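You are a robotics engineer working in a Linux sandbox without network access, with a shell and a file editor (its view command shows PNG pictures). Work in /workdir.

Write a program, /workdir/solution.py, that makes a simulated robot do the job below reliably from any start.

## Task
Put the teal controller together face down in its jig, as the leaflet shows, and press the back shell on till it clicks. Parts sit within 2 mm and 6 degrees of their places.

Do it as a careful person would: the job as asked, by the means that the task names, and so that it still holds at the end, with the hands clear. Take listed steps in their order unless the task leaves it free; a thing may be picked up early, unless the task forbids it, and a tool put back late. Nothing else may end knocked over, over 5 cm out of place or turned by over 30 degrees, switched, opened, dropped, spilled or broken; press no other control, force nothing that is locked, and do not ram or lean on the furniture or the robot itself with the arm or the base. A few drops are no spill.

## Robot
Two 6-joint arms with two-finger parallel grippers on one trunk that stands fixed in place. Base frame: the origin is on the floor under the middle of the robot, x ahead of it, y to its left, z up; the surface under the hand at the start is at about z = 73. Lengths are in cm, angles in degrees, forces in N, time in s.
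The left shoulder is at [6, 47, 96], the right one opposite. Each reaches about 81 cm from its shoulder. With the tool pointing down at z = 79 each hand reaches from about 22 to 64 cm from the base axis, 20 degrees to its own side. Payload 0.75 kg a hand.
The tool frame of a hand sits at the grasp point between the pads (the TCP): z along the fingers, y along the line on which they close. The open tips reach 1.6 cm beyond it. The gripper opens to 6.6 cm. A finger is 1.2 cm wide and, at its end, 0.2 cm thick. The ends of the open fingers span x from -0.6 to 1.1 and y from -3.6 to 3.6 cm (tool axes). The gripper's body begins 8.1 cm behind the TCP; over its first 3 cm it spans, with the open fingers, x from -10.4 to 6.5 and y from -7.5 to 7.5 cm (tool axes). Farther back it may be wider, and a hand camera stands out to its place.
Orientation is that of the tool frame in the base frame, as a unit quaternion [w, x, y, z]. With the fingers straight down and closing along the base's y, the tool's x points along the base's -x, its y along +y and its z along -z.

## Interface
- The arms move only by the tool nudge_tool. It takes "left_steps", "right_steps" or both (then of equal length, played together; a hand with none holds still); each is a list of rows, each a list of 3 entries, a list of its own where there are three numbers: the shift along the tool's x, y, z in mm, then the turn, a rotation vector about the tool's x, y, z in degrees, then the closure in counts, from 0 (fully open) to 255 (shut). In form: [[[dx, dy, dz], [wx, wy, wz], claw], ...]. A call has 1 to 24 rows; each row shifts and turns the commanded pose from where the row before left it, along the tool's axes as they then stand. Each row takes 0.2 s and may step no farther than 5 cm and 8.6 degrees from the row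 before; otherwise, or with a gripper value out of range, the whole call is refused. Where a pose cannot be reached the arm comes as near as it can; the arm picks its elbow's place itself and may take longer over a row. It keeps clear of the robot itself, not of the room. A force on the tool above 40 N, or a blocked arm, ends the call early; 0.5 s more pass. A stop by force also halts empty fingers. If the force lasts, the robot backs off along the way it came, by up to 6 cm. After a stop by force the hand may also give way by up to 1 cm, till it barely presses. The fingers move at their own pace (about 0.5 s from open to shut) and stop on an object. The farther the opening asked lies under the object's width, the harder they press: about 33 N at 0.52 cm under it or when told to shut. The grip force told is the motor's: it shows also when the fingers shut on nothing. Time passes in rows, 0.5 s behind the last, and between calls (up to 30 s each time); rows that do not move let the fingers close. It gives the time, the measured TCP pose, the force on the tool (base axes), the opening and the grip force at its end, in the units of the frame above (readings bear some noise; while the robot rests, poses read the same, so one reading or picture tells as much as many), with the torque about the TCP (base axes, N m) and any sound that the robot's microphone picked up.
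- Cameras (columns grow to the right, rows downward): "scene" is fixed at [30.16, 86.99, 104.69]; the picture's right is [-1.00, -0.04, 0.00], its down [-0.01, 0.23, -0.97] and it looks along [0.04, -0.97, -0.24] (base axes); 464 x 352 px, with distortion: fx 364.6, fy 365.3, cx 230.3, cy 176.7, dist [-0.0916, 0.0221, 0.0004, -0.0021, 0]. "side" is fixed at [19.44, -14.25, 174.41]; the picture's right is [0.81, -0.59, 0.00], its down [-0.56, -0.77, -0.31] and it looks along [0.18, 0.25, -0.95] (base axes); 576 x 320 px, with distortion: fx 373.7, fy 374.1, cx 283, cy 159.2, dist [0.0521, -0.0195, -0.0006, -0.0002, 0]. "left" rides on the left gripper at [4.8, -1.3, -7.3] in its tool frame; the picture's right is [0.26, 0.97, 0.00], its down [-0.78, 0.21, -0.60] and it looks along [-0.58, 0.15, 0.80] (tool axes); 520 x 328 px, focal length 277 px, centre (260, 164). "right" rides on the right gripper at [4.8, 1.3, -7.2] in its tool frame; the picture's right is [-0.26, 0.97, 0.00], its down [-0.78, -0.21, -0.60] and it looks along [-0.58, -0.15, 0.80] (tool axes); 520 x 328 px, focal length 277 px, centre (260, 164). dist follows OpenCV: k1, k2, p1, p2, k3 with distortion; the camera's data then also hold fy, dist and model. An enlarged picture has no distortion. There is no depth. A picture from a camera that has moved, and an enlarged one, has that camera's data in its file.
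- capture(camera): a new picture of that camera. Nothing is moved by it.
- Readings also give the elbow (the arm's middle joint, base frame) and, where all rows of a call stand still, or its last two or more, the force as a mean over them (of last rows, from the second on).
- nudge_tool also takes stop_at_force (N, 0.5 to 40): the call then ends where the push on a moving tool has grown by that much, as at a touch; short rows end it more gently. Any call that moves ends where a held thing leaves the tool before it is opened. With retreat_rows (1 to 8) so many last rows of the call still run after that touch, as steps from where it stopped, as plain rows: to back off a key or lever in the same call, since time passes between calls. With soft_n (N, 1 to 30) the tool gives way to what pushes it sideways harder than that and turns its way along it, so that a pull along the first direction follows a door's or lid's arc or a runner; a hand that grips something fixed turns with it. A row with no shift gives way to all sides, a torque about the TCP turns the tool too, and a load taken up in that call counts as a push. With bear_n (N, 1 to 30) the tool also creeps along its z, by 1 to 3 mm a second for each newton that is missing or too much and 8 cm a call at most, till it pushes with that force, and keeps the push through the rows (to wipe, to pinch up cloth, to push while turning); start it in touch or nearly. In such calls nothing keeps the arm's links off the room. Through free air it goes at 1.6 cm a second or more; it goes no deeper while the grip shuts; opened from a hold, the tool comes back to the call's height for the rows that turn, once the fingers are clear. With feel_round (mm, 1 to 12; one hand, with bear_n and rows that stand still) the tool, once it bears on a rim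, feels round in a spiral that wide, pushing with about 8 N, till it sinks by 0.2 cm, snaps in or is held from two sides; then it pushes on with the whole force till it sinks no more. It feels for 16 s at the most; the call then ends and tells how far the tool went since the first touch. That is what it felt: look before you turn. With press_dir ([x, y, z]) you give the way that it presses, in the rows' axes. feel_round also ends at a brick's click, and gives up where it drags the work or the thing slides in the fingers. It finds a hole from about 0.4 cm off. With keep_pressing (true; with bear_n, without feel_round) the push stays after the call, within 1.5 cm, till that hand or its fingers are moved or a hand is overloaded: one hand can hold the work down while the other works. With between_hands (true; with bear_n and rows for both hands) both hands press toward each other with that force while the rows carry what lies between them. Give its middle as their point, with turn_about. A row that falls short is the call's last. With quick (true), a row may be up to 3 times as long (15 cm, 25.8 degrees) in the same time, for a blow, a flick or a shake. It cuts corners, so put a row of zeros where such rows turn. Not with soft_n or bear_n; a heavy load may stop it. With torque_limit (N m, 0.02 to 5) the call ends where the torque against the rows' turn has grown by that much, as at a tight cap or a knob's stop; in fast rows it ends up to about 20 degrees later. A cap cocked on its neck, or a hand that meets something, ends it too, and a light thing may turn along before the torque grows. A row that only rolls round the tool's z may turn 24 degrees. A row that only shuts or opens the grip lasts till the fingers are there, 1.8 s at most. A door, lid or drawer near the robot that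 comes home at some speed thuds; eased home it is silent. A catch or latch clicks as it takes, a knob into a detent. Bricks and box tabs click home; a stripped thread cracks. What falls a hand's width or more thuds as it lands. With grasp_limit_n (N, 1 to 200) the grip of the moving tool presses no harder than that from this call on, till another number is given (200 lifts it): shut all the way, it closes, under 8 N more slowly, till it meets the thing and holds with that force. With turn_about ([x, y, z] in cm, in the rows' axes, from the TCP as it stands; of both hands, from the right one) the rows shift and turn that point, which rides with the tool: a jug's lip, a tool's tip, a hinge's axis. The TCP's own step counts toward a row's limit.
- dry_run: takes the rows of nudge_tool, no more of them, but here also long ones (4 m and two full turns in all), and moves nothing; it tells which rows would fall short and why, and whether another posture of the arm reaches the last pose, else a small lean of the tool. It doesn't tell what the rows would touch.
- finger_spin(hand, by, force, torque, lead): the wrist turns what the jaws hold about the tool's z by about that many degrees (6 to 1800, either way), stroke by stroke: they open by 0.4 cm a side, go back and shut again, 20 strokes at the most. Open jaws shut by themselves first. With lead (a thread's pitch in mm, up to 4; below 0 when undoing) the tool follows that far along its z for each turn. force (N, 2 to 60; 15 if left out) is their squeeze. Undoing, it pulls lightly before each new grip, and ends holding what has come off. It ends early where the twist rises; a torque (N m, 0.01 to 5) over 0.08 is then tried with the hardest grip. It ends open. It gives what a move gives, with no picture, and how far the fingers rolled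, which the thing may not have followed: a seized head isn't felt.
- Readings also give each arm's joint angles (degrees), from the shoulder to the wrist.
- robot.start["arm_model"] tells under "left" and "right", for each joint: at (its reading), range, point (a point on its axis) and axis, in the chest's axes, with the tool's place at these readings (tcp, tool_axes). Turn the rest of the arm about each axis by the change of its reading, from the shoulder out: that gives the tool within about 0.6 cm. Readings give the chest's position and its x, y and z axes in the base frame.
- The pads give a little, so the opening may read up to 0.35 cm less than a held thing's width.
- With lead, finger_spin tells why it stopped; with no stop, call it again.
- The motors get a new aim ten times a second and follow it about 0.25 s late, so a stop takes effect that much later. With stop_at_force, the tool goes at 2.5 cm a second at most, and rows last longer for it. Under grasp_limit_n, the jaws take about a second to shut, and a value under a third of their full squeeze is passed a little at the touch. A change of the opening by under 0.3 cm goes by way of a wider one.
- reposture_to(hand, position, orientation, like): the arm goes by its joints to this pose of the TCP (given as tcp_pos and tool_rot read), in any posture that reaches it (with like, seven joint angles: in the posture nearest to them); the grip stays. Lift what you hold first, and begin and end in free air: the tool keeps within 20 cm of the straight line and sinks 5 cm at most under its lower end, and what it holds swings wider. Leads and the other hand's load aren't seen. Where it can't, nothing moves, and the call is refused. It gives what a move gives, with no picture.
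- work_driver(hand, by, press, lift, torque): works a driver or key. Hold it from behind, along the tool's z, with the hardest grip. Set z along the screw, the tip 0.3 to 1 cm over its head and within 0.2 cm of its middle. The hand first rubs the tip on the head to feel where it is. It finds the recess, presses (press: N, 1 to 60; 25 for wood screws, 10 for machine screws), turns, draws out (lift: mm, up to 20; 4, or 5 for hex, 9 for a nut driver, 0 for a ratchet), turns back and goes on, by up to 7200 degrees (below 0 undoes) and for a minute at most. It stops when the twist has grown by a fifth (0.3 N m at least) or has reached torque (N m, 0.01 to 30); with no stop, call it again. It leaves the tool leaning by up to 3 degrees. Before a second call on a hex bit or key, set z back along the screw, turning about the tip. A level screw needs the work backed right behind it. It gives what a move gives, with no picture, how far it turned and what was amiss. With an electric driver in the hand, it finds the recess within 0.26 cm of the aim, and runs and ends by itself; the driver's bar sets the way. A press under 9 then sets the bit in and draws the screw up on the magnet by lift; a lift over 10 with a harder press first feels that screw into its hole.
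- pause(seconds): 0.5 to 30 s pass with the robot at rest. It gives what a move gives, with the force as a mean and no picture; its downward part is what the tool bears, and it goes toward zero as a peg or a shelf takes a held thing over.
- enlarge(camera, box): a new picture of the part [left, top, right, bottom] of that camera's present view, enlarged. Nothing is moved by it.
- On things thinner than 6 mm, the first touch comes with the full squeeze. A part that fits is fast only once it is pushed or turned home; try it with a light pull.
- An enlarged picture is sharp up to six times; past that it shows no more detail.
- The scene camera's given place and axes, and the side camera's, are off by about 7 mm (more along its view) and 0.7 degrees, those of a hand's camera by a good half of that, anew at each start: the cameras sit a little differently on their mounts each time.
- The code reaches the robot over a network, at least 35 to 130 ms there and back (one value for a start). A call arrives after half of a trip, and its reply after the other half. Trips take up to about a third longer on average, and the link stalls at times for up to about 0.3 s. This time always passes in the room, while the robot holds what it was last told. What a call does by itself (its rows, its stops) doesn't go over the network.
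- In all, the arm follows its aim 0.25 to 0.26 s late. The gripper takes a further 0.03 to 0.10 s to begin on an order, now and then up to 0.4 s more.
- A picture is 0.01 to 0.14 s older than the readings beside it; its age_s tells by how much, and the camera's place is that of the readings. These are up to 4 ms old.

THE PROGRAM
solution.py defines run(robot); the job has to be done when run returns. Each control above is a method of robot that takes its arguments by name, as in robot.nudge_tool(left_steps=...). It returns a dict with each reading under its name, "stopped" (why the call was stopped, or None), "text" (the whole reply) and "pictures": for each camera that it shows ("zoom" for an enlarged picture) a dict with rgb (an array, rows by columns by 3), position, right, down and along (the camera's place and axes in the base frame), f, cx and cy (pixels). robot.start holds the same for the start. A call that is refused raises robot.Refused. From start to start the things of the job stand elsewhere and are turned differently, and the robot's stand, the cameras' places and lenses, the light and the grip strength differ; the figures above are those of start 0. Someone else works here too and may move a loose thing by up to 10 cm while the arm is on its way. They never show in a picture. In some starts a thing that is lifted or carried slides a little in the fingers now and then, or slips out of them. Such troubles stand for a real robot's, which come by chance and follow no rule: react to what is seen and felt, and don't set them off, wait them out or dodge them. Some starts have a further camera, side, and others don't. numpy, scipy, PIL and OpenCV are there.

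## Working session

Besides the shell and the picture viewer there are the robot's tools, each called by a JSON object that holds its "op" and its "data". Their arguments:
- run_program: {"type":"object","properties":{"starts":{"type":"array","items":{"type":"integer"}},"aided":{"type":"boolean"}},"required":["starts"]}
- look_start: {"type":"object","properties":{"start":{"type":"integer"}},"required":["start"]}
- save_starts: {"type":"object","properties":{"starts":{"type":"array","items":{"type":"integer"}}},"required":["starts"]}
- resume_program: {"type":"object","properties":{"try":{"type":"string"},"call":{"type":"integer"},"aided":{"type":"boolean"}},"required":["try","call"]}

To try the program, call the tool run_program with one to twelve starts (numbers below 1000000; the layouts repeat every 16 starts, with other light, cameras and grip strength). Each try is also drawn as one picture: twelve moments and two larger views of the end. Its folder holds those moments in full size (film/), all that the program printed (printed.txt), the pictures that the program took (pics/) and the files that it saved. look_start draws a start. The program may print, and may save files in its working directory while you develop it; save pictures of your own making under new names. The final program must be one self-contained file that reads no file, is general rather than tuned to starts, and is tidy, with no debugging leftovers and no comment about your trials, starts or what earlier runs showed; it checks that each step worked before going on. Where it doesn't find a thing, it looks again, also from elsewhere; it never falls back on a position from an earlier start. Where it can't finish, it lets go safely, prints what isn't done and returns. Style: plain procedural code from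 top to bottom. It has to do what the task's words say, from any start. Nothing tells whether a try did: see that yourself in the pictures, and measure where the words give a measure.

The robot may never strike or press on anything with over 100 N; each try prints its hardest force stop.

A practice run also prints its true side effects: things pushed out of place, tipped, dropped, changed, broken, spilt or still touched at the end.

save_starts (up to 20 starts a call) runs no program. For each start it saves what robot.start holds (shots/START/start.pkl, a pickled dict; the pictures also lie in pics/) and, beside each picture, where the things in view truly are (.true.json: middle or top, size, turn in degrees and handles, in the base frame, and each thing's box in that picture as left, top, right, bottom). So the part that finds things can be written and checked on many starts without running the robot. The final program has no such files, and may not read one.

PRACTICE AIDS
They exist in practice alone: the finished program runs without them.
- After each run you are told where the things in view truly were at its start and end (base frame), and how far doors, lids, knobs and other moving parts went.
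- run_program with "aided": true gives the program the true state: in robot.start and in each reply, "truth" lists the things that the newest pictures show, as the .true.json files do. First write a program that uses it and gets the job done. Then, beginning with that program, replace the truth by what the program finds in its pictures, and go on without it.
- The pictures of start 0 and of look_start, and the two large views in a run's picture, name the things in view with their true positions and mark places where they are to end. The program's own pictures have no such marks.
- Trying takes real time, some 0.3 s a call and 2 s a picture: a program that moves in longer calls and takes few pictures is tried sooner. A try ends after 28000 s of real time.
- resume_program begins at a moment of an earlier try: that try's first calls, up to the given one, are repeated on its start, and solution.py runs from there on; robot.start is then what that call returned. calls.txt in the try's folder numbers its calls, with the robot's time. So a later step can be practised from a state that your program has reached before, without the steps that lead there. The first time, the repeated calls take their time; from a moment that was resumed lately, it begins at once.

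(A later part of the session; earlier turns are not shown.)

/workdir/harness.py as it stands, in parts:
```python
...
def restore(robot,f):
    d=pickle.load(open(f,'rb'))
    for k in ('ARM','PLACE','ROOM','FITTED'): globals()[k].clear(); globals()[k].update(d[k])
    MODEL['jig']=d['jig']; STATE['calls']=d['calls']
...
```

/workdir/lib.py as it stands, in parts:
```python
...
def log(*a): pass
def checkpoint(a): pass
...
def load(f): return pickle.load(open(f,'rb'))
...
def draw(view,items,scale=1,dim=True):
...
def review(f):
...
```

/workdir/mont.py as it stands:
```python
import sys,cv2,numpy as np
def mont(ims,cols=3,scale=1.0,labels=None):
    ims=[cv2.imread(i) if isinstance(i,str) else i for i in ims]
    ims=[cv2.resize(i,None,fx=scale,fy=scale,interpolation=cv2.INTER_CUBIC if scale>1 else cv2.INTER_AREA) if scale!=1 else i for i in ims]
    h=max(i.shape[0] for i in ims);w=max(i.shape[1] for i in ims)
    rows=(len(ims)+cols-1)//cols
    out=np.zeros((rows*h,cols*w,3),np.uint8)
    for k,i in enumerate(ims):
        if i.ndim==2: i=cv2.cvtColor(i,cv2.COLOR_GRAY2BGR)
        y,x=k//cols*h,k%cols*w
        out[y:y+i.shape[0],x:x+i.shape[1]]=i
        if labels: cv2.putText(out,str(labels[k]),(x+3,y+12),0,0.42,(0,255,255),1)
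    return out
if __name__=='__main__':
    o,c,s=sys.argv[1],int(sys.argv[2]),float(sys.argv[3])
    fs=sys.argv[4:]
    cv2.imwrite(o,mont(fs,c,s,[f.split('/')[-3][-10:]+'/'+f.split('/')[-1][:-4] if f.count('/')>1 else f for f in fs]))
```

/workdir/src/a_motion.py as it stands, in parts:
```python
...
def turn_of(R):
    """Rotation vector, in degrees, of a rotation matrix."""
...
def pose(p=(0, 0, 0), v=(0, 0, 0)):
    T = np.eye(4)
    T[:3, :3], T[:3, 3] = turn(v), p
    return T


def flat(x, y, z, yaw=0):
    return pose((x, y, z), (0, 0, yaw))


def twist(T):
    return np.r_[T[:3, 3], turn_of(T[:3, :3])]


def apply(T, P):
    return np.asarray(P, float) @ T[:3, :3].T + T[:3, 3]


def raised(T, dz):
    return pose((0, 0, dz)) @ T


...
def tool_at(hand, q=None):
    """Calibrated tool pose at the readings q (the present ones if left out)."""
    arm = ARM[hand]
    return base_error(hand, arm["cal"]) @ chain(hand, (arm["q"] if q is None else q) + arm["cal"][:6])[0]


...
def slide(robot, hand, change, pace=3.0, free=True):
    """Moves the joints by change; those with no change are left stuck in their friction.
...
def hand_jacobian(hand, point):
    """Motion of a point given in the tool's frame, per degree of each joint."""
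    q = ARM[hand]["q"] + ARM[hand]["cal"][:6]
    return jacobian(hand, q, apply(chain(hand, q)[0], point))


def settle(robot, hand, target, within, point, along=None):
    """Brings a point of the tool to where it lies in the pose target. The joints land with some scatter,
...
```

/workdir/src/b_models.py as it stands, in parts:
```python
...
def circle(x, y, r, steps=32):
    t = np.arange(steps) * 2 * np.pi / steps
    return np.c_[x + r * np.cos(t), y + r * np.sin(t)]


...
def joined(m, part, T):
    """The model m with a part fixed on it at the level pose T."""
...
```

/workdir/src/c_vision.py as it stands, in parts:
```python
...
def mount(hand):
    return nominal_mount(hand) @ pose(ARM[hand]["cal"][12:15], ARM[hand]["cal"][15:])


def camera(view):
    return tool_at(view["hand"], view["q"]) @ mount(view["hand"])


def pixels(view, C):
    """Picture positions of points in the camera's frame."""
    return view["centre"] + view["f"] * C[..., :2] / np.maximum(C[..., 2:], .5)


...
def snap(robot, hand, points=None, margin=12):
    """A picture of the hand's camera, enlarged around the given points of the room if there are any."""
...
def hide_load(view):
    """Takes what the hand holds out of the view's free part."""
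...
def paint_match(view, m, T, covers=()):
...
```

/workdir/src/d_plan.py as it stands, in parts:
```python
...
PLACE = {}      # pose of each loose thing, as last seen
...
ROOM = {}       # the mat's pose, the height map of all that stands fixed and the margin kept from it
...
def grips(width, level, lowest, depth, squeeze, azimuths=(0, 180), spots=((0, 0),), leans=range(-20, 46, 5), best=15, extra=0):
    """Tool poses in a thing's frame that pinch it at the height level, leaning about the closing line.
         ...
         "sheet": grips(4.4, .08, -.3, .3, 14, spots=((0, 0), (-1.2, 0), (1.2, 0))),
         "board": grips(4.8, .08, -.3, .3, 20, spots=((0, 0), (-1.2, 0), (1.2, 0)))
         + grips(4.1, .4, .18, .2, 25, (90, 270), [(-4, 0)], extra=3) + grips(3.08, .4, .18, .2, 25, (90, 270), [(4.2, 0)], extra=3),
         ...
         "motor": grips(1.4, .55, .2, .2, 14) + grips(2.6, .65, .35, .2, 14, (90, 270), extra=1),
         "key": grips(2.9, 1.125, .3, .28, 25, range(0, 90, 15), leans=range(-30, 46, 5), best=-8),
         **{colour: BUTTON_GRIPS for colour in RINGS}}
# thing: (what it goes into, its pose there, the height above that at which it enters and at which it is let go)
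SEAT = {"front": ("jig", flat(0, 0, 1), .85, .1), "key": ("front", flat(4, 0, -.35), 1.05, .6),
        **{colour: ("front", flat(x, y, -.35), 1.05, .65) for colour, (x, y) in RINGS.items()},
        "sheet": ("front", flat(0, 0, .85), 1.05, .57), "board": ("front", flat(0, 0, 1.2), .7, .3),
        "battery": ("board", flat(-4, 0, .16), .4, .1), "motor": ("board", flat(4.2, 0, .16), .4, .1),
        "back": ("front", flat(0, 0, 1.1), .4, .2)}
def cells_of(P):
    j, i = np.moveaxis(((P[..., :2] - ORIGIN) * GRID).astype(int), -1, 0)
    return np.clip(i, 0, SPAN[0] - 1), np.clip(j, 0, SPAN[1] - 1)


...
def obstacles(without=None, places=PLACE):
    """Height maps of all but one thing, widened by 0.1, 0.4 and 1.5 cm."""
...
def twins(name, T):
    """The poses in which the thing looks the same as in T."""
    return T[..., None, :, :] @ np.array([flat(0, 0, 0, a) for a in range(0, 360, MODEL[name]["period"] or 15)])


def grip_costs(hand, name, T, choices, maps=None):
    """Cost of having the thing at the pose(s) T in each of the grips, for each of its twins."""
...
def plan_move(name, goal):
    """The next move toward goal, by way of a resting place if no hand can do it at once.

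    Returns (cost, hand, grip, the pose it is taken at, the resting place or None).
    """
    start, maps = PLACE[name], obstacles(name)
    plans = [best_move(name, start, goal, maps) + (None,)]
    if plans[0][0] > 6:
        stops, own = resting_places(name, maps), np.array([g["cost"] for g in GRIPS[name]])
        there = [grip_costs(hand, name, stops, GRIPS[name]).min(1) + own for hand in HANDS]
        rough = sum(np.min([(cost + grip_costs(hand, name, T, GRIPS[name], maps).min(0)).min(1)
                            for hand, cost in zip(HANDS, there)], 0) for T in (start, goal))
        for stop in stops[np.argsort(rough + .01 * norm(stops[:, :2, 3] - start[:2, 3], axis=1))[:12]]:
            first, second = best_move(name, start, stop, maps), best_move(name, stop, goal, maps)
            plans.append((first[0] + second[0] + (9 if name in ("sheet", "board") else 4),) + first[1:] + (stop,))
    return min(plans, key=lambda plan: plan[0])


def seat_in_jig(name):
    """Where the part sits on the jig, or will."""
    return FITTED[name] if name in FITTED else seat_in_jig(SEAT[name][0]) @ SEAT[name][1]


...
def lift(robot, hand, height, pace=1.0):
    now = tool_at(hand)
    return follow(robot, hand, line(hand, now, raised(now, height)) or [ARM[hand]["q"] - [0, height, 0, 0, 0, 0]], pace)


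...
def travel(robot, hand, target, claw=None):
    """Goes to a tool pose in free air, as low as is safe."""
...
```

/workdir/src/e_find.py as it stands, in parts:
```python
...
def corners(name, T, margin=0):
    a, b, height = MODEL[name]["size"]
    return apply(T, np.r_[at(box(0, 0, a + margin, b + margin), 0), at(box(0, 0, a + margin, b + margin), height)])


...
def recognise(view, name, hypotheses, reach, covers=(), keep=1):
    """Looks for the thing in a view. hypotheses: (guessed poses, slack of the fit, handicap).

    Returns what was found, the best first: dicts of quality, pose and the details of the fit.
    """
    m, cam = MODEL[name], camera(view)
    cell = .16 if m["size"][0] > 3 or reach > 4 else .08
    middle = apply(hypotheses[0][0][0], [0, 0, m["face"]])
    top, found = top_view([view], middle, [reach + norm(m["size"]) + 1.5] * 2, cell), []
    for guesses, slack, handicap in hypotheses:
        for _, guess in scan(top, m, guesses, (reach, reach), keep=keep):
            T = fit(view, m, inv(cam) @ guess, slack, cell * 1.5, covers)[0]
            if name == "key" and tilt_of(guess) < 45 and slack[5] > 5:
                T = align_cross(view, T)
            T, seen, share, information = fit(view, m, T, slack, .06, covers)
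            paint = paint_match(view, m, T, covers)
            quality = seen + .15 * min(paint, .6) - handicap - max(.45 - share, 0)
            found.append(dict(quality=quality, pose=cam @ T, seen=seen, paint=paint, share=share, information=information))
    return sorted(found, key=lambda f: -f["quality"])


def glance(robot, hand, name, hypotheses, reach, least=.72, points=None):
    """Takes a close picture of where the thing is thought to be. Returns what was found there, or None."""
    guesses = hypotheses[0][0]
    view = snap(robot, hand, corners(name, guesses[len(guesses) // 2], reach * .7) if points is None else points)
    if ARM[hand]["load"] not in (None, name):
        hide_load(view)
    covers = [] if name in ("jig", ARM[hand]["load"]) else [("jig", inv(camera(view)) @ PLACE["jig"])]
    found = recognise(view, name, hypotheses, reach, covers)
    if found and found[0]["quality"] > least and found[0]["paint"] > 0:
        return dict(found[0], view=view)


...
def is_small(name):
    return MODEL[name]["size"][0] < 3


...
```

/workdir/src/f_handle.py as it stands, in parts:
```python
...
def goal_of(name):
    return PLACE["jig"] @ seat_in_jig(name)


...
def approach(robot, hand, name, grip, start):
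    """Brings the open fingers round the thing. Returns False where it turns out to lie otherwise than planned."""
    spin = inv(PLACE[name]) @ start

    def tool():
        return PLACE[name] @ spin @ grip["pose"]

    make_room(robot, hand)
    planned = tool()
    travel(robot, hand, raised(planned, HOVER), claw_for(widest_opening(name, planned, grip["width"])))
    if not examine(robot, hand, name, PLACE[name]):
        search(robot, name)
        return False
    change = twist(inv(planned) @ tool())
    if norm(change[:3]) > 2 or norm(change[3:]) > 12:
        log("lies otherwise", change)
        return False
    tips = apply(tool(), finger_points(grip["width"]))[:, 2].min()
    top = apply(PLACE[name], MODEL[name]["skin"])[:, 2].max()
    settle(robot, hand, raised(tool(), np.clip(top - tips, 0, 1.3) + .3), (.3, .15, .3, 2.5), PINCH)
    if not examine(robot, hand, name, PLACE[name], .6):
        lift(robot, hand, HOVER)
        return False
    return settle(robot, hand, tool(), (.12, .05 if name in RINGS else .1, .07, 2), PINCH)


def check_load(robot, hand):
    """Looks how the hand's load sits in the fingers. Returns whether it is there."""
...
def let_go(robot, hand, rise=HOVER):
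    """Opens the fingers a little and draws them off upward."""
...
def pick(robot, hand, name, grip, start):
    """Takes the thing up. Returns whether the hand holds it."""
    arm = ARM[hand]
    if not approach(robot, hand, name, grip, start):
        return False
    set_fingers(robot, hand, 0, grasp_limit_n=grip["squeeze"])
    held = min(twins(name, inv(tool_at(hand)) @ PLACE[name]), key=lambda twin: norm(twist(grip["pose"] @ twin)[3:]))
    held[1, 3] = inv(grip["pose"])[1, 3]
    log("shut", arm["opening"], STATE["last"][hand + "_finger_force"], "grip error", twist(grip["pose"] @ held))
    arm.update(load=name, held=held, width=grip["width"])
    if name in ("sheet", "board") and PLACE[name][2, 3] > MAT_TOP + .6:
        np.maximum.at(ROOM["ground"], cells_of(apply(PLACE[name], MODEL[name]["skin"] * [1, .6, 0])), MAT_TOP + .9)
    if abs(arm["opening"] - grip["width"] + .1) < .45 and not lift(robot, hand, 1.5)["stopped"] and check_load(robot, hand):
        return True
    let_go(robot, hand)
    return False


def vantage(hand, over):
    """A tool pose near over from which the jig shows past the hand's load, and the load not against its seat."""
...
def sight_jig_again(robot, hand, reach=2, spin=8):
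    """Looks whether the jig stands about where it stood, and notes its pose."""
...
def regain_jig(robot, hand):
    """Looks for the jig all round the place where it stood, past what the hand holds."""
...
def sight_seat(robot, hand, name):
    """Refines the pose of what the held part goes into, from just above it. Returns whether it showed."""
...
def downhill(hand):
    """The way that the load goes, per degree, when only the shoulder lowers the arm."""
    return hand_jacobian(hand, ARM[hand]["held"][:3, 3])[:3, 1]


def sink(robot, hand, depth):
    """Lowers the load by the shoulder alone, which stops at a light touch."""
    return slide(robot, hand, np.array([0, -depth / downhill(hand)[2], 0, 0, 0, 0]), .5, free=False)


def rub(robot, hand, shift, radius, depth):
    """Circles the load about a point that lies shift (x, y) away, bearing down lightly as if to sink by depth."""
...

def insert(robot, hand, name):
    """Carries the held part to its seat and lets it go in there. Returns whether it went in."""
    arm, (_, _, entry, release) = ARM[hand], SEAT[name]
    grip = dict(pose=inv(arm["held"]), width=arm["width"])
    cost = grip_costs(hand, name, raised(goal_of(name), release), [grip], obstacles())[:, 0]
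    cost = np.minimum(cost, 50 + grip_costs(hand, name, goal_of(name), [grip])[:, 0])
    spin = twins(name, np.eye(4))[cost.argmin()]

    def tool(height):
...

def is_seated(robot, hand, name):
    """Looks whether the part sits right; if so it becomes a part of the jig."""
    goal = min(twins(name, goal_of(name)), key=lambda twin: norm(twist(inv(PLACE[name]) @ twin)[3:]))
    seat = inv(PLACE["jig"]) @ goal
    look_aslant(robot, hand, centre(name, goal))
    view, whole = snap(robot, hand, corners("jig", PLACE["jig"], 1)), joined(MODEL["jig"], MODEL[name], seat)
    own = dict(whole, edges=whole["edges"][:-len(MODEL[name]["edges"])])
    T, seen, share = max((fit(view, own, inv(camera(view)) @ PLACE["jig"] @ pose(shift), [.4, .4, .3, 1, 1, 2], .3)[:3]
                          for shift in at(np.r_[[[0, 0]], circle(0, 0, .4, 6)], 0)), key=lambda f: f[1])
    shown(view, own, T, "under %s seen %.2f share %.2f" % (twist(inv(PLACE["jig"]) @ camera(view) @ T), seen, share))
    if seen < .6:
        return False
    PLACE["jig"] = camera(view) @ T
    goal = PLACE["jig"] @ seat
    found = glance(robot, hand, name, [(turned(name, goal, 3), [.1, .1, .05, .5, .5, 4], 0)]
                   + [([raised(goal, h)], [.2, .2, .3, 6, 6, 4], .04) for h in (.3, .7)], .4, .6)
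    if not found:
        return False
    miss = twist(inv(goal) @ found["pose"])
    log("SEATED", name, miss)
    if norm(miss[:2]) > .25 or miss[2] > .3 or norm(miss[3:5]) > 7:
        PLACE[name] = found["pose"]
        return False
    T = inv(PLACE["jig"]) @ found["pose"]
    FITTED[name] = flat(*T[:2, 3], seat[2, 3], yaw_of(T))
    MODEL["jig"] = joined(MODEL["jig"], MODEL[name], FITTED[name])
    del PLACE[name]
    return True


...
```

View /workdir/v/a.png

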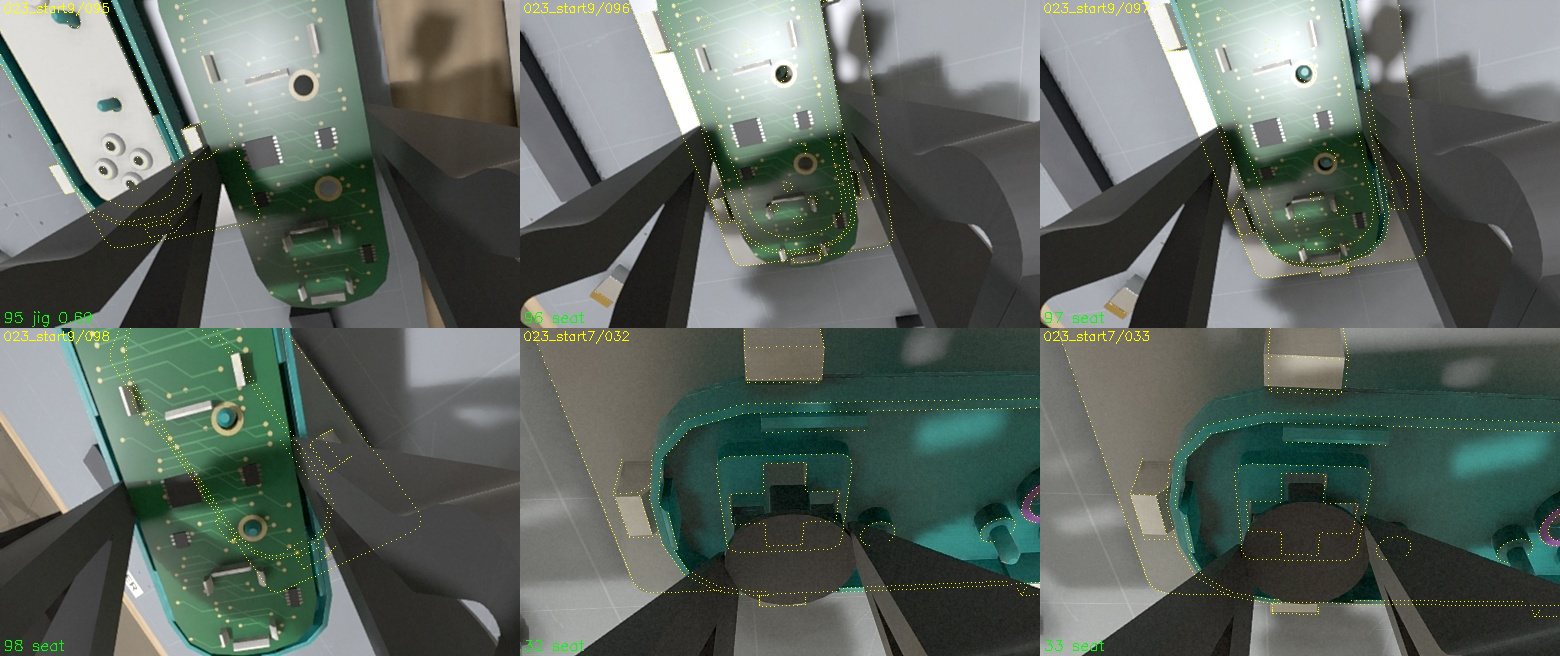

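```bash
cd /workdir; cat > t21.py <<'E'
from lib import *
for run in sorted(glob.glob('runs/023_start*')):
    fs=sorted(glob.glob(run+'/o/*.pkl'))
    for a,b in zip(fs,fs[1:]):
        da=load(a); db=load(b)
        if 'T' in da and not da['held'][da['view']['hand']][0] and db.get('found'):
            name=db['name']; d,v=review(b); cam=camera(v)
            da,va=review(a); J=da['T']   # jig in camera
            seat=seat_in_jig(name)
            T=inv(cam)@d['found'][0]['pose']
            T1,seen,_,_=fit(v,MODEL[name],T,[1,1,1,1,1,3],.05)
            g=J@seat; c=apply(T1,[0,0,MODEL[name]['face']]); c0=apply(g,[0,0,MODEL[name]['face']])
            # the shell alone in the close picture
            whole=joined(MODEL['jig'],MODEL[name],seat); own=dict(whole,edges=whole['edges'][:-len(MODEL[name]['edges'])])
            J2,s2,sh,_=fit(v,own,J,[.3,.3,.3,.3,.3,.5],.08); c2=apply(J2@seat,[0,0,MODEL[name]['face']])
            print(run[5:],name,'dist %.1f'%norm(c0),'ratio %.4f'%(norm(c)/norm(c0)),'ratio close %.4f'%(norm(c)/norm(c2)),'f %.0f %.0f'%(va['f'],v['f']),'lateral',(c/c[2]-c0/c0[2])[:2]*c0[2],(c/c[2]-c2/c2[2])[:2]*c0[2],'%.2f %.2f'%(seen,s2))
E
python3 t21.py
```

```text
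023_start0 front dist 17.4 ratio 0.9959 ratio close 0.9963 f 341 389 lateral [0.01 0.06] [0.01 0.06] 0.85 0.85
023_start0 key dist 16.8 ratio 0.9902 ratio close 0.9853 f 345 832 lateral [-0.09  0.01] [-0.07 -0.  ] 0.77 0.70
023_start0 purple dist 16.4 ratio 0.9881 ratio close 0.9958 f 323 1334 lateral [-0.03 -0.02] [0.02 0.05] 0.69 0.81
023_start0 orange dist 16.7 ratio 0.9848 ratio close 0.9863 f 344 1251 lateral [0.04 0.01] [0.03 0.02] 0.70 0.75
023_start15 front dist 17.6 ratio 0.9858 ratio close 0.9913 f 309 389 lateral [0.07 0.02] [0.03 0.04] 0.86 0.83
023_start7 front dist 17.0 ratio 0.9946 ratio close 0.9946 f 338 384 lateral [-0.01  0.06] [-0.    0.05] 0.86 0.84
023_start9 front dist 17.4 ratio 0.9965 ratio close 0.9965 f 316 375 lateral [ 0.01 -0.07] [ 0.01 -0.08] 0.81 0.79
023_start9 key dist 16.6 ratio 0.9961 ratio close 0.9962 f 358 856 lateral [0.01 0.05] [-0.    0.02] 0.74 0.75
023_start9 purple dist 16.8 ratio 1.0008 ratio close 1.0018 f 354 1194 lateral [-0.1   0.01] [0.   0.05] 0.61 0.74
023_start9 orange dist 17.1 ratio 0.9905 ratio close 0.9878 f 304 1278 lateral [-0.13 -0.09] [-0.02  0.02] 0.68 0.61
023_start9 white dist 16.8 ratio 0.9966 ratio close 0.9995 f 358 1189 lateral [ 0.02 -0.04] [ 0.02 -0.  ] 0.68 0.67
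023_start9 yellow dist 17.0 ratio 0.9840 ratio close 0.9874 f 360 1273 lateral [0.1  0.06] [0.01 0.04] 0.62 0.58
023_start9 sheet dist 17.1 ratio 0.9903 ratio close 0.9887 f 331 456 lateral [0.11 0.03] [-0.02  0.  ] 0.85 0.83
```

```bash
cd /workdir; cat > t22.py <<'E'
from lib import *
ims=[]
for f in ['runs/023_start7/o/029.pkl','runs/023_start7/o/028.pkl']:
    d,v=review(f); T=inv(camera(v))@d['found'][0]['pose']; print(d['truth'])
    v['image']=np.clip((v['image']/255)**.6*400-60,0,255)
    im=draw(v,[('key',T,(0,255,255))],3,dim=False); u=(pixels(v,apply(T,[0,0,.8]))*3).astype(int)
    im=cv2.copyMakeBorder(im,400,400,400,400,0); ims.append(im[u[1]+30:u[1]+770,u[0]+10:u[0]+790])
cv2.imwrite('v/a.png',np.hstack(ims))
E
python3 t22.py; grep "SEATED" runs/023*/log.txt | cut -c1-100 | head -3
```

```text
{'name': 'direction key', 'centre': [32.4, 8.8, 75.2], 'size': [2.9, 2.9, 1.2], 'yaw': 47.0, 'tilt': 0, 'foot_top_z': [74.6, 75.8]}
{'name': 'direction key', 'centre': [32.4, 8.9, 74.2], 'size': [2.9, 2.9, 1.2], 'yaw': 47.0, 'tilt': 0, 'foot_top_z': [73.6, 74.8]}
runs/023_start0/log.txt: 216.0 c102 SEATED front [-0.06 -0.01  0.06 -0.15 -0.04  0.11]
runs/023_start0/log.txt: 275.8 c141 SEATED key [-0.01 -0.11  0.14 -0.26 -0.39  2.79]
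runs/023_start0/log.txt: 308.6 c169 SEATED purple [-0.06  0.08  0.17 -0.18 -0.25  1.13]
```

View /workdir/v/a.png

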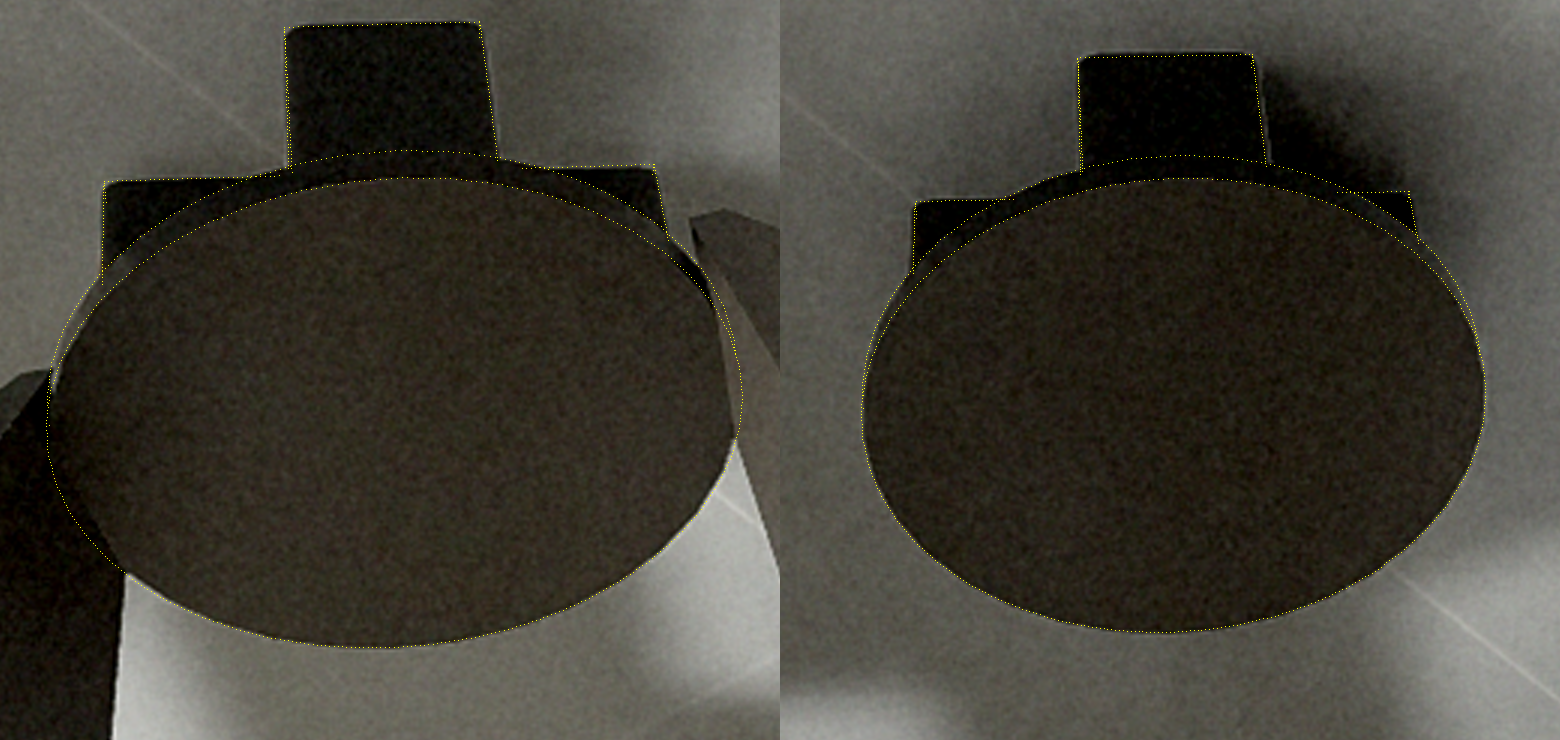

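```bash
cd /workdir; cat > exp.py <<'E'
def experiment(robot):
    restore(robot,'/workdir/runs/023_start7/cp147.pkl')
    hand,name='right','key'; arm=ARM[hand]; entry=SEAT[name][2]
    spin=min(twins(name,np.eye(4)),key=lambda S:norm(twist(inv(goal_of(name)@S)@tool_at(hand)@arm['held'])[3:]))
    tool=lambda h: raised(goal_of(name)@spin,h)@inv(arm['held'])
    off=lambda:(tool_at(hand)@arm['held'])[:3,3]-raised(goal_of(name),entry)[:3,3]
    def both(tag):
        view=snap(robot,hand,corners(name,goal_of(name),1.5)); cam=camera(view)
        K,ks,_,_=fit(view,MODEL[name],inv(mount(hand))@arm['held'],[.2,.2,.2,4,4,3],.06)
        hide_load(view)
        J,js,_,_=fit(view,MODEL['jig'],inv(cam)@PLACE['jig'],[.2,.2,.2,.3,.3,.5],.15)
        g=raised(cam@J@seat_in_jig(name),entry)
        tr=STATE['truth']
        log(tag,'read',off(),'seen',(cam@K)[:3,3]-g[:3,3],'turn',twist(inv(g@spin)@cam@K)[3:],'held ch',twist(inv(arm['held'])@mount(hand)@K),'F',arm['force'],'lag',arm['aim']-arm['q']-arm['sag'],'true',tr['key']['centre'],tr['front']['centre'])
    sight_seat(robot,hand,name)
    way=downhill(hand); log('way',way/way[2],'cam',(tool_at(hand)@mount(hand))[:3,3]-goal_of(name)[:3,3],'tool z',tool_at(hand)[:3,2])
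    out=np.r_[way[:2],0]/norm(way[:2])*np.sign(way[2])
    for d in (.3,-.3,.1,-.1,0):
        settle(robot,hand,pose(way*.35/way[2]+out*d)@tool(entry),(.05,.05,.1,1.2),arm['held'][:3,3],way)
        both('free %.1f'%d)
        for k in range(4):
            sink(robot,hand,.15)
            both(' sunk')
        lift(robot,hand,1)
E
echo
```

```text
(no output)
```

{"op": "resume_program", "data": {"try": "023_start7", "call": 147, "aided": true}}

```text
start 7: the program ran to its end; ended at 342 s after 74 calls; force stops 0; side effects: pad cross key is still touched; picture: runs/024_start7/film.png
truly, at the start (base frame, cm): controller jig middle [47.0, -11.0, 74.5], turned -90.0 degrees; front shell middle [34.2, 23.2, 74.5], turned -49.0 degrees; orange pad button middle [44.0, 12.5, 74.2], turned 53.0 degrees; white pad button middle [29.5, -12.8, 74.2], turned -178.0 degrees; purple pad button middle [39.2, -17.5, 74.2], turned 168.0 degrees; yellow pad button middle [40.6, 1.4, 74.2], turned 24.0 degrees; direction key middle [32.4, 8.9, 74.2], turned 47.0 degrees; rubber key sheet middle [35.5, -9.0, 74.7], turned -94.0 degrees; main board middle [52.5, -30.5, 74.8], turned -97.0 degrees; pouch battery middle [42.9, -40.6, 74.0], turned -34.0 degrees; vibration motor middle [28.6, -31.6, 74.1], turned -152.0 degrees; back shell middle [41.3, -29.1, 74.5], turned -95.0 degrees; project mat middle [43.0, -11.0, 73.7], turned -90.0 degrees
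truly, at the end (base frame, cm): controller jig middle [47.0, -11.0, 74.5], turned -90.0 degrees; front shell middle [47.0, -11.0, 75.6], turned -90.0 degrees; orange pad button middle [44.0, 12.5, 74.2], turned 53.0 degrees; white pad button middle [29.5, -12.8, 74.2], turned -178.0 degrees; purple pad button middle [39.2, -17.5, 74.2], turned 168.0 degrees; yellow pad button middle [40.6, 1.4, 74.2], turned 24.0 degrees; direction key middle [47.3, -15.0, 77.1], turned 0.0 degrees; rubber key sheet middle [35.5, -9.0, 74.7], turned -94.0 degrees; main board middle [52.5, -30.5, 74.8], turned -97.0 degrees; pouch battery middle [42.9, -40.6, 74.0], turned -34.0 degrees; vibration motor middle [28.6, -31.6, 74.1], turned -152.0 degrees; back shell middle [41.3, -29.1, 74.5], turned -95.0 degrees; project mat middle [43.0, -11.0, 73.7], turned -90.0 degrees; controller leaflet middle [72.6, -12.1, 86.3], turned -94.0 degrees; orange t-shirt middle [73.6, -46.7, 76.2], its own corners (two of the hem, then the upper outer ends) [[74.0, -54.6, 73.1], [73.2, -47.4, 73.1], [83.4, -41.8, 73.1], [65.9, -52.2, 73.1]], the middle of its top edge [75.8, -38.3, 73.5], 20% lying open
```

```bash
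cd /workdir; grep -v "^   #\|settled\|see#\|holder" runs/024_start7/log.txt | sed 's/^ *[0-9.]* c[0-9]* //; s/0\././g; s/ true \[/ T[/' | tr -s ' ' | sed 's/ \[47\., -11\., 75\.6\]//; s/\[ /[/g' | cut -c1-230
```

```text
way [.29 .25 1. ] cam [-7.43 -.6 9.47] tool z [.28 .08 -.96]
free .3 read [.29 .29 .33] seen [.25 .3 .35] turn [.43 .03 .13] held ch [-. .01 . .23 -.12 .01] F [3.1 3.8 -.1] lag [.04 .05 .06 .09 .28 -.1 ] T[47.4, -14.8, 76.2] [47.0, -11.0, 75.6]
 sunk read [.32 .24 .3 ] seen [.29 .25 .34] turn [.27 -.08 .05] held ch [-.01 . .01 .15 -.1 .07] F [-1.4 -1. 2.1] lag [.01 .97 -.06 .22 .07 -.23] T[47.4, -14.8, 76.2] [47.0, -11.0, 75.6]
 sunk read [.31 .23 .27] seen [.28 .24 .32] turn [.29 -.02 .09] held ch [-. . . .18 -.07 .06] F [-1.1 -1.2 2. ] lag [. .97 -.03 . .02 -. ] T[47.4, -14.8, 76.2] [47.0, -11.0, 75.6]
 sunk read [.27 .2 .11] seen [.22 .18 .17] turn [-.12 .15 -.34] held ch [-.04 -. .04 . .11 -.37] F [-1.7 -1.4 3. ] lag [-.02 .78 .04 .07 -. -.05] T[47.4, -14.9, 76.0] [47.0, -11.0, 75.6]
 sunk read [.28 .2 .11] seen [.22 .18 .17] turn [-.2 .14 -.31] held ch [-.02 -.01 .03 -.13 .03 -.35] F [-2. -2.1 4.9] lag [-.01 .99 -. .03 .01 -.02] T[47.4, -14.8, 76.0] [47.0, -11.0, 75.6]
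free -.3 read [-.14 -.09 .37] seen [-.23 -.1 .47] turn [-.16 .23 -.6 ] held ch [-.04 -.01 .04 -.16 .08 -.47] F [1.5 .5 -2.7] lag [-.19 .03 -.09 .46 .19 -.48] T[46.9, -15.1, 76.3] [47.0, -11.0, 75.6]
 sunk read [-.14 -.11 .27] seen [-.2 -.09 .34] turn [-.09 .3 -.18] held ch [-.02 . .02 . .19 -.14] F [-3.2 -3.3 2.7] lag [.01 .88 -.04 .09 .16 -.01] T[46.9, -15.1, 76.2] [47.0, -11.0, 75.6]
 sunk read [-.14 -.12 .26] seen [-.18 -.11 .3 ] turn [-.16 .17 -.22] held ch [-.01 . .01 .01 .07 -.15] F [-1.3 -1.1 1.4] lag [. .97 -. .03 -.01 -.01] T[46.9, -15.1, 76.1] [47.0, -11.0, 75.6]
 sunk read [-.14 -.12 .19] seen [-.19 -.12 .25] turn [-.09 .22 -.21] held ch [-.01 . .01 .07 .09 -.14] F [-2.7 -3.4 2.1] lag [.01 .88 .06 -.03 -.01 .03] T[46.9, -15.2, 76.1] [47.0, -11.0, 75.6]
 sunk read [-.14 -.13 .16] seen [-.2 -.13 .23] turn [-.06 .31 -.22] held ch [-.01 . .01 .11 .12 -.12] F [-2.3 -2. 2.5] lag [-.01 .94 .02 .03 . -.01] T[46.9, -15.2, 76.1] [47.0, -11.0, 75.6]
free .1 read [.15 .19 .37] seen [.08 .19 .41] turn [.42 .42 -.36] held ch [-.03 -. .02 .03 .29 -.18] F [2.7 4. -1.8] lag [.05 .05 -.12 .2 .25 -.3 ] T[47.2, -14.8, 76.3] [47.0, -11.0, 75.6]
 sunk read [.18 .2 .38] seen [.12 .19 .42] turn [.44 .3 -.42] held ch [-.03 -. .02 .04 .37 -.28] F [. .1 1.1] lag [-.04 1.01 -.07 .21 .16 -.19] T[47.3, -14.9, 76.3] [47.0, -11.0, 75.6]
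 sunk read [.18 .19 .36] seen [.13 .17 .39] turn [.46 .13 -.35] held ch [-.02 -. .01 .14 .25 -.25] F [.5 .7 1.1] lag [. .97 -. .03 -.02 -. ] T[47.3, -14.9, 76.2] [47.0, -11.0, 75.6]
 sunk read [.16 .17 .34] seen [.11 .16 .39] turn [.37 .26 -.34] held ch [-.03 -. .02 .02 .31 -.25] F [.7 -.4 1. ] lag [. .97 -.02 . .01 . ] T[47.3, -14.9, 76.2] [47.0, -11.0, 75.6]
 sunk read [.17 .17 .32] seen [.12 .16 .37] turn [.39 .17 -.34] held ch [-.02 -. .02 .09 .27 -.27] F [.4 .7 3.2] lag [-. .97 -.02 .05 .06 -.02] T[47.3, -14.9, 76.2] [47.0, -11.0, 75.6]
free -.1 read [.09 .03 .42] seen [.02 .06 .47] turn [.21 .16 -.33] held ch [-.01 -. .01 .02 .2 -.1 ] F [1.9 2.1 -.1] lag [-.13 .02 .25 .25 -.09 -.44] T[47.2, -15.0, 76.3] [47.0, -11.0, 75.6]
 sunk read [.08 .02 .3 ] seen [-.03 .01 .4 ] turn [-.06 .58 -.93] held ch [-.07 -.01 .06 -.17 .66 -.66] F [-.2 -.6 1.8] lag [-.03 .85 -.01 .16 .1 -.13] T[47.2, -15.0, 76.2] [47.0, -11.0, 75.6]
 sunk read [.09 .02 .28] seen [-.01 .02 .37] turn [-.01 .53 -.32] held ch [-.06 -. .04 -.16 .64 -.06] F [1.2 .2 2.3] lag [.01 .98 -.03 .03 .06 -.02] T[47.2, -15.0, 76.2] [47.0, -11.0, 75.6]
 sunk read [.08 .01 .26] seen [-. .01 .35] turn [-.06 .32 -.39] held ch [-.05 -.01 .04 -.19 .45 -.21] F [1.3 .4 3.2] lag [-.01 .97 -.02 .02 .02 -.03] T[47.2, -15.0, 76.2] [47.0, -11.0, 75.6]
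 sunk read [.05 .01 .21] seen [-. -.01 .29] turn [-.09 -.14 -.67] held ch [-.04 -.01 .04 -.17 .09 -.49] F [2.1 1.8 2.4] lag [. .99 -.15 .01 .22 -. ] T[47.1, -15.0, 76.1] [47.0, -11.0, 75.6]
free .0 read [.17 .1 .38] seen [.12 .09 .41] turn [.35 .27 -.24] held ch [-.02 . .01 .11 .34 -.07] F [-2.9 -3.7 -2.3] lag [.07 .05 -.29 .32 .08 -.24] T[47.2, -14.9, 76.3] [47.0, -11.0, 75.6]
 sunk read [.2 .04 .2 ] seen [.11 .05 .28] turn [.15 .23 -.74] held ch [-.03 -. .02 -. .23 -.42] F [-4. -3.6 2.3] lag [.03 .74 .03 .19 .12 -.26] T[47.3, -15.0, 76.1] [47.0, -11.0, 75.6]
 sunk read [.16 .01 .1 ] seen [.1 .04 .16] turn [.26 .08 -.41] held ch [-. .01 . .2 -.01 -.06] F [-2.6 -2.9 3.7] lag [-.01 .9 -.04 .03 .02 -.04] T[47.2, -15.0, 76.0] [47.0, -11.0, 75.6]
 sunk read [.17 .01 .1 ] seen [.12 .03 .15] turn [.16 .02 -.34] held ch [-.01 . .01 .11 .03 -.11] F [-2.5 -2.8 2.8] lag [.01 .97 .03 . -.01 .01] T[47.2, -15.0, 76.0] [47.0, -11.0, 75.6]
 sunk read [.18 .03 .1 ] seen [.11 .04 .16] turn [.1 -.06 -.41] held ch [-.01 . .01 .03 -.07 -.16] F [-3.2 -2.4 3.4] lag [-. .97 .04 . -.02 -. ] T[47.2, -15.0, 76.0] [47.0, -11.0, 75.6]
END
```

```bash
cd /workdir; rm exp.py; python3 - <<'E'
from lib import *
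for f in sorted(glob.glob('runs/023_start*/o/*.pkl')):
    d=load(f)
    if d.get('name') in ('front','sheet','board','jig','yellow') and d['truth'] and d['found']:
        t=d['truth']; k=(d['name'],tuple(t['foot_top_z']),tuple(t['size']))
        if k not in globals().setdefault('S',set()): S.add(k); print(k)
E
python3 mont.py v/a.png 3 1 runs/023_start0/o/057.jpg runs/023_start0/o/058.jpg runs/023_start0/o/061.jpg; grep "see#61" runs/023_start0/log.txt; ls runs/023_start0/cp*
```

```text
('jig', (73.6, 75.5), (17.6, 9.2, 1.9))
('front', (73.6, 75.5), (14.0, 5.8, 1.9))
('front', (75.1, 77.0), (14.0, 5.8, 1.9))
('front', (82.5, 84.6), (14.0, 5.8, 1.9))
('front', (74.7, 76.6), (14.0, 5.8, 1.9))
('front', (75.1, 77.1), (14.0, 5.8, 1.9))
('front', (79.6, 81.6), (14.0, 5.8, 1.9))
('front', (76.3, 78.3), (14.0, 5.8, 1.9))
('front', (74.6, 76.6), (14.0, 5.8, 1.9))
('front', (83.4, 85.5), (14.0, 5.8, 1.9))
('front', (79.1, 82.3), (14.0, 5.8, 1.9))
('yellow', (73.6, 74.8), (1.4, 1.4, 1.2))
('yellow', (74.9, 76.1), (1.4, 1.4, 1.2))
('yellow', (78.3, 79.6), (1.4, 1.4, 1.2))
('yellow', (74.3, 75.5), (1.4, 1.4, 1.2))
('sheet', (74.5, 74.9), (12.0, 4.4, 0.4))
('sheet', (75.9, 76.5), (12.0, 4.4, 0.4))
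('sheet', (80.7, 81.2), (12.0, 4.4, 0.4))
('sheet', (75.5, 76.0), (12.0, 4.4, 0.4))
('board', (74.5, 75.0), (12.6, 4.8, 0.5))
('board', (75.9, 76.6), (12.6, 4.8, 0.5))
('board', (78.8, 79.4), (12.6, 4.8, 0.5))
 382.3 c220 see#61 white l r1.5 q 0.89 seen 0.83 paint 1.00 share 1.00 next 0.80 [32.32 29.43 73.86] yaw 36.0 tilt 81.4 err [0.35 0.37] yaw -0.0 tilt(true) 81 z 0.66 0.5s
runs/023_start0/cp102.pkl
runs/023_start0/cp127.pkl
runs/023_start0/cp141.pkl
runs/023_start0/cp160.pkl
runs/023_start0/cp169.pkl
runs/023_start0/cp192.pkl
runs/023_start0/cp202.pkl
runs/023_start0/cp69.pkl
runs/023_start0/cp88.pkl
```

View /workdir/v/a.png

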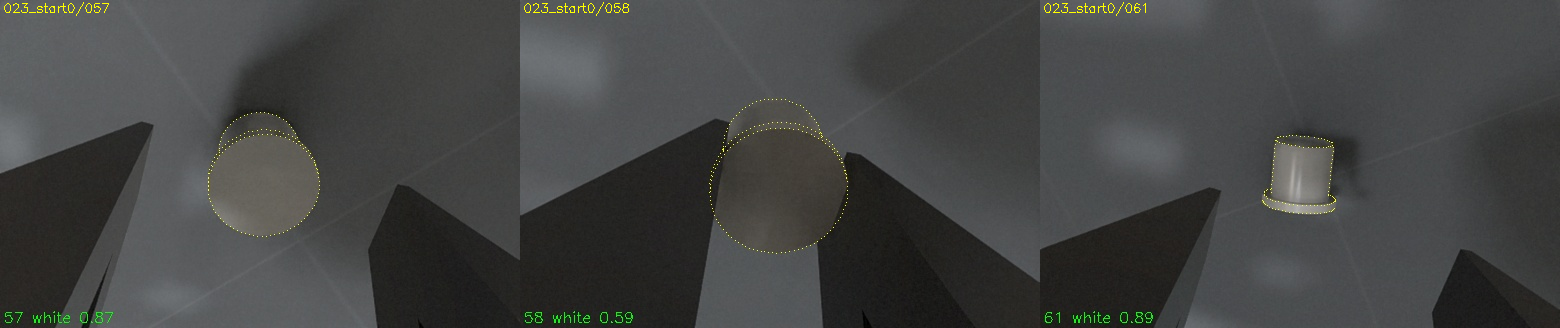

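```bash
cd /workdir; python3 - <<'E'
p='src/e_find.py'; s=open(p).read()
s=s.replace('''quality = seen + .15 * min(paint, .6) - handicap''','''quality = seen + .15 * np.clip(paint, 0, .6) - handicap''')
s=s.replace('''    if found and found[0]["quality"] > least and found[0]["paint"] > 0:
        return dict(found[0], view=view)
''','''    if not found or found[0]["quality"] < least:
        return None
    if name == "white":     # in shadow it is no lighter than the mat, so it is known by its want of colour
        suits = max(paint_match(view, MODEL[colour], inv(camera(view)) @ found[0]["pose"]) for colour in RINGS if colour != name) < .3
    else:
        suits = found[0]["paint"] > 0
    return dict(found[0], view=view) if suits or name == ARM[hand]["load"] else None
''')
open(p,'w').write(s)

p='src/d_plan.py'; s=open(p).read()
s=s.replace('"front": ("jig", flat(0, 0, 1), .85, .1)','"front": ("jig", flat(0, 0, 1.07), .8, .1)')
s=s.replace('"board": ("front", flat(0, 0, 1.2), .7, .3)','"board": ("front", flat(0, 0, 1.2), .7, .42)')
s=s.replace('"board": grips(4.8, .08, -.3, .3, 20,','"board": grips(4.8, .08, -.3, .24, 20,')
s=s.replace('leans=range(-30, 46, 5), best=-8)','leans=range(-30, 46, 5), best=0)')
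s=s.replace('''    start, maps = PLACE[name], obstacles(name)
''','''    start, maps = PLACE[name], obstacles(name)
    skin = apply(start, MODEL[name]["skin"])
    start = raised(start, max(np.median(ROOM["ground"][cells_of(skin)]) - skin[:, 2].min(), 0))
''')
open(p,'w').write(s)

p='src/f_handle.py'; s=open(p).read()
s=s.replace('''    spin = inv(PLACE[name]) @ start

''','''    spin = pose(v=turn_of(PLACE[name][:3, :3].T @ start[:3, :3]))

''')
s=s.replace('''    if abs(arm["opening"] - grip["width"] + .1) < .45 and not lift(robot, hand, 1.5)["stopped"] and check_load(robot, hand):
        return True
    let_go(robot, hand)
''','''    if abs(arm["opening"] - grip["width"] + .1) < .45:
        if not lift(robot, hand, 1.5)["stopped"] and check_load(robot, hand):
            return True
        if arm["opening"] > grip["width"] - .6:
            lift(robot, hand, PLACE[name][2, 3] - (tool_at(hand) @ held)[2, 3])
    let_go(robot, hand)
''')
a=s.index('def insert'); b=s.index('def is_seated')
s=s[:a]+'''def feel_in(robot, hand, name, spin):
    """Lowers the held part onto its seat, again and again till it goes in. Returns whether it did."""
    arm, (_, _, entry, release) = ARM[hand], SEAT[name]

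    def off():
        return (tool_at(hand) @ arm["held"])[:3, 3] - raised(goal_of(name), entry)[:3, 3]

    for dither in at(np.r_[np.zeros((2, 2)), circle(0, 0, .06, 4)[[0, 2, 1, 3]]], 0):
        if not sight_seat(robot, hand, name):
            return False
        way = downhill(hand)
        above = pose(way * .3 / way[2] + dither) @ raised(goal_of(name) @ spin, entry) @ inv(arm["held"])
        settle(robot, hand, above, (.06, .06, .12, 1.5 if is_small(name) else .6), arm["held"][:3, 3], way)
        log("before", off())
        sink(robot, hand, off()[2] + .4)
        log("after", off(), arm["force"])
        if off()[2] > -.17 and name != "key":
            rub(robot, hand, -off()[:2], .1, off()[2] + .4)
            log("rubbed", off(), arm["force"])
        if off()[2] < -.17:
            sight_seat(robot, hand, name)
            log("seen at", off())
        if off()[2] < -.15:
            if off()[2] > release - entry + .1:
                step = np.r_[0, 0, release - entry - off()[2], 0, 0, 0]
                slide(robot, hand, np.linalg.solve(hand_jacobian(hand, arm["held"][:3, 3]), step), .5, free=False)
            log("down", off(), arm["force"])
            return True
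        sink(robot, hand, -.45)
    return False


def insert(robot, hand, name):
    """Carries the held part to its seat and lets it go in there. Returns whether it went in."""
    arm, (_, _, entry, release) = ARM[hand], SEAT[name]

    def tool(height):
        return raised(goal_of(name) @ spin, entry + height) @ inv(arm["held"])

    for attempt in range(4):
        grip = dict(pose=inv(arm["held"]), width=arm["width"])
        cost = grip_costs(hand, name, raised(goal_of(name), release), [grip], obstacles())[:, 0]
        cost = np.minimum(cost, 50 + grip_costs(hand, name, goal_of(name), [grip])[:, 0])
        spin = twins(name, np.eye(4))[cost.argmin()]
        if np.isinf(cost.min()) or not (travel(robot, hand, vantage(hand, tool(2.5))) and check_load(robot, hand)):
            return False
        if not sight_jig_again(robot, hand):
            if not regain_jig(robot, hand):
                return False
            continue
        travel(robot, hand, tool(2))
        settle(robot, hand, tool(.6), (.2, .2, .25, 2), arm["held"][:3, 3])
        checkpoint("over " + name)
        if feel_in(robot, hand, name, spin):
            let_go(robot, hand, 2.5)
            return True
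        lift(robot, hand, 2)
    return False


'''+s[b:]
open(p,'w').write(s)
E
cat t4.py
```

```text
from lib import *
offline(False)
for s in range(16):
    allt={t['name']:t for f in glob.glob(f'shots/{s}/pics/*.true.json') for t in json.load(open(f))['things']}
    PLACE.clear(); PLACE.update(truth(s)); m=allt['project mat']; lay_ground(flat(*m['centre'][:2],MAT_TOP,-90))
    for n in PLACE:
        if n not in('sheet','board'): PLACE[n][2,3]=MAT_TOP
    jig=PLACE['jig']
    if jig[1,0]>0: jig=jig@flat(0,0,0,180)
    out=f'{s} jig {jig[:2,3]} {yaw_of(jig):.0f}: '; t=time.time()
    for n in SEAT:
        goal=jig@seat_in_jig(n)
        if n not in PLACE: out+=f'{n} ? '; continue
        c,h,g,T,stop=plan_move(n,raised(goal,SEAT[n][3]))
        lean=np.degrees(np.arcsin(g['pose'][2,0]))
        out+=f"{n[:3]} {c:.0f}{h[0].upper()}{lean:.0f}{'x' if abs(g['pose'][0,1])>.9 and n!='key' else ''}{'*' if stop is not None else ''} "
        PLACE[n]=goal
    print(out,'%.0fs'%(time.time()-t))
```

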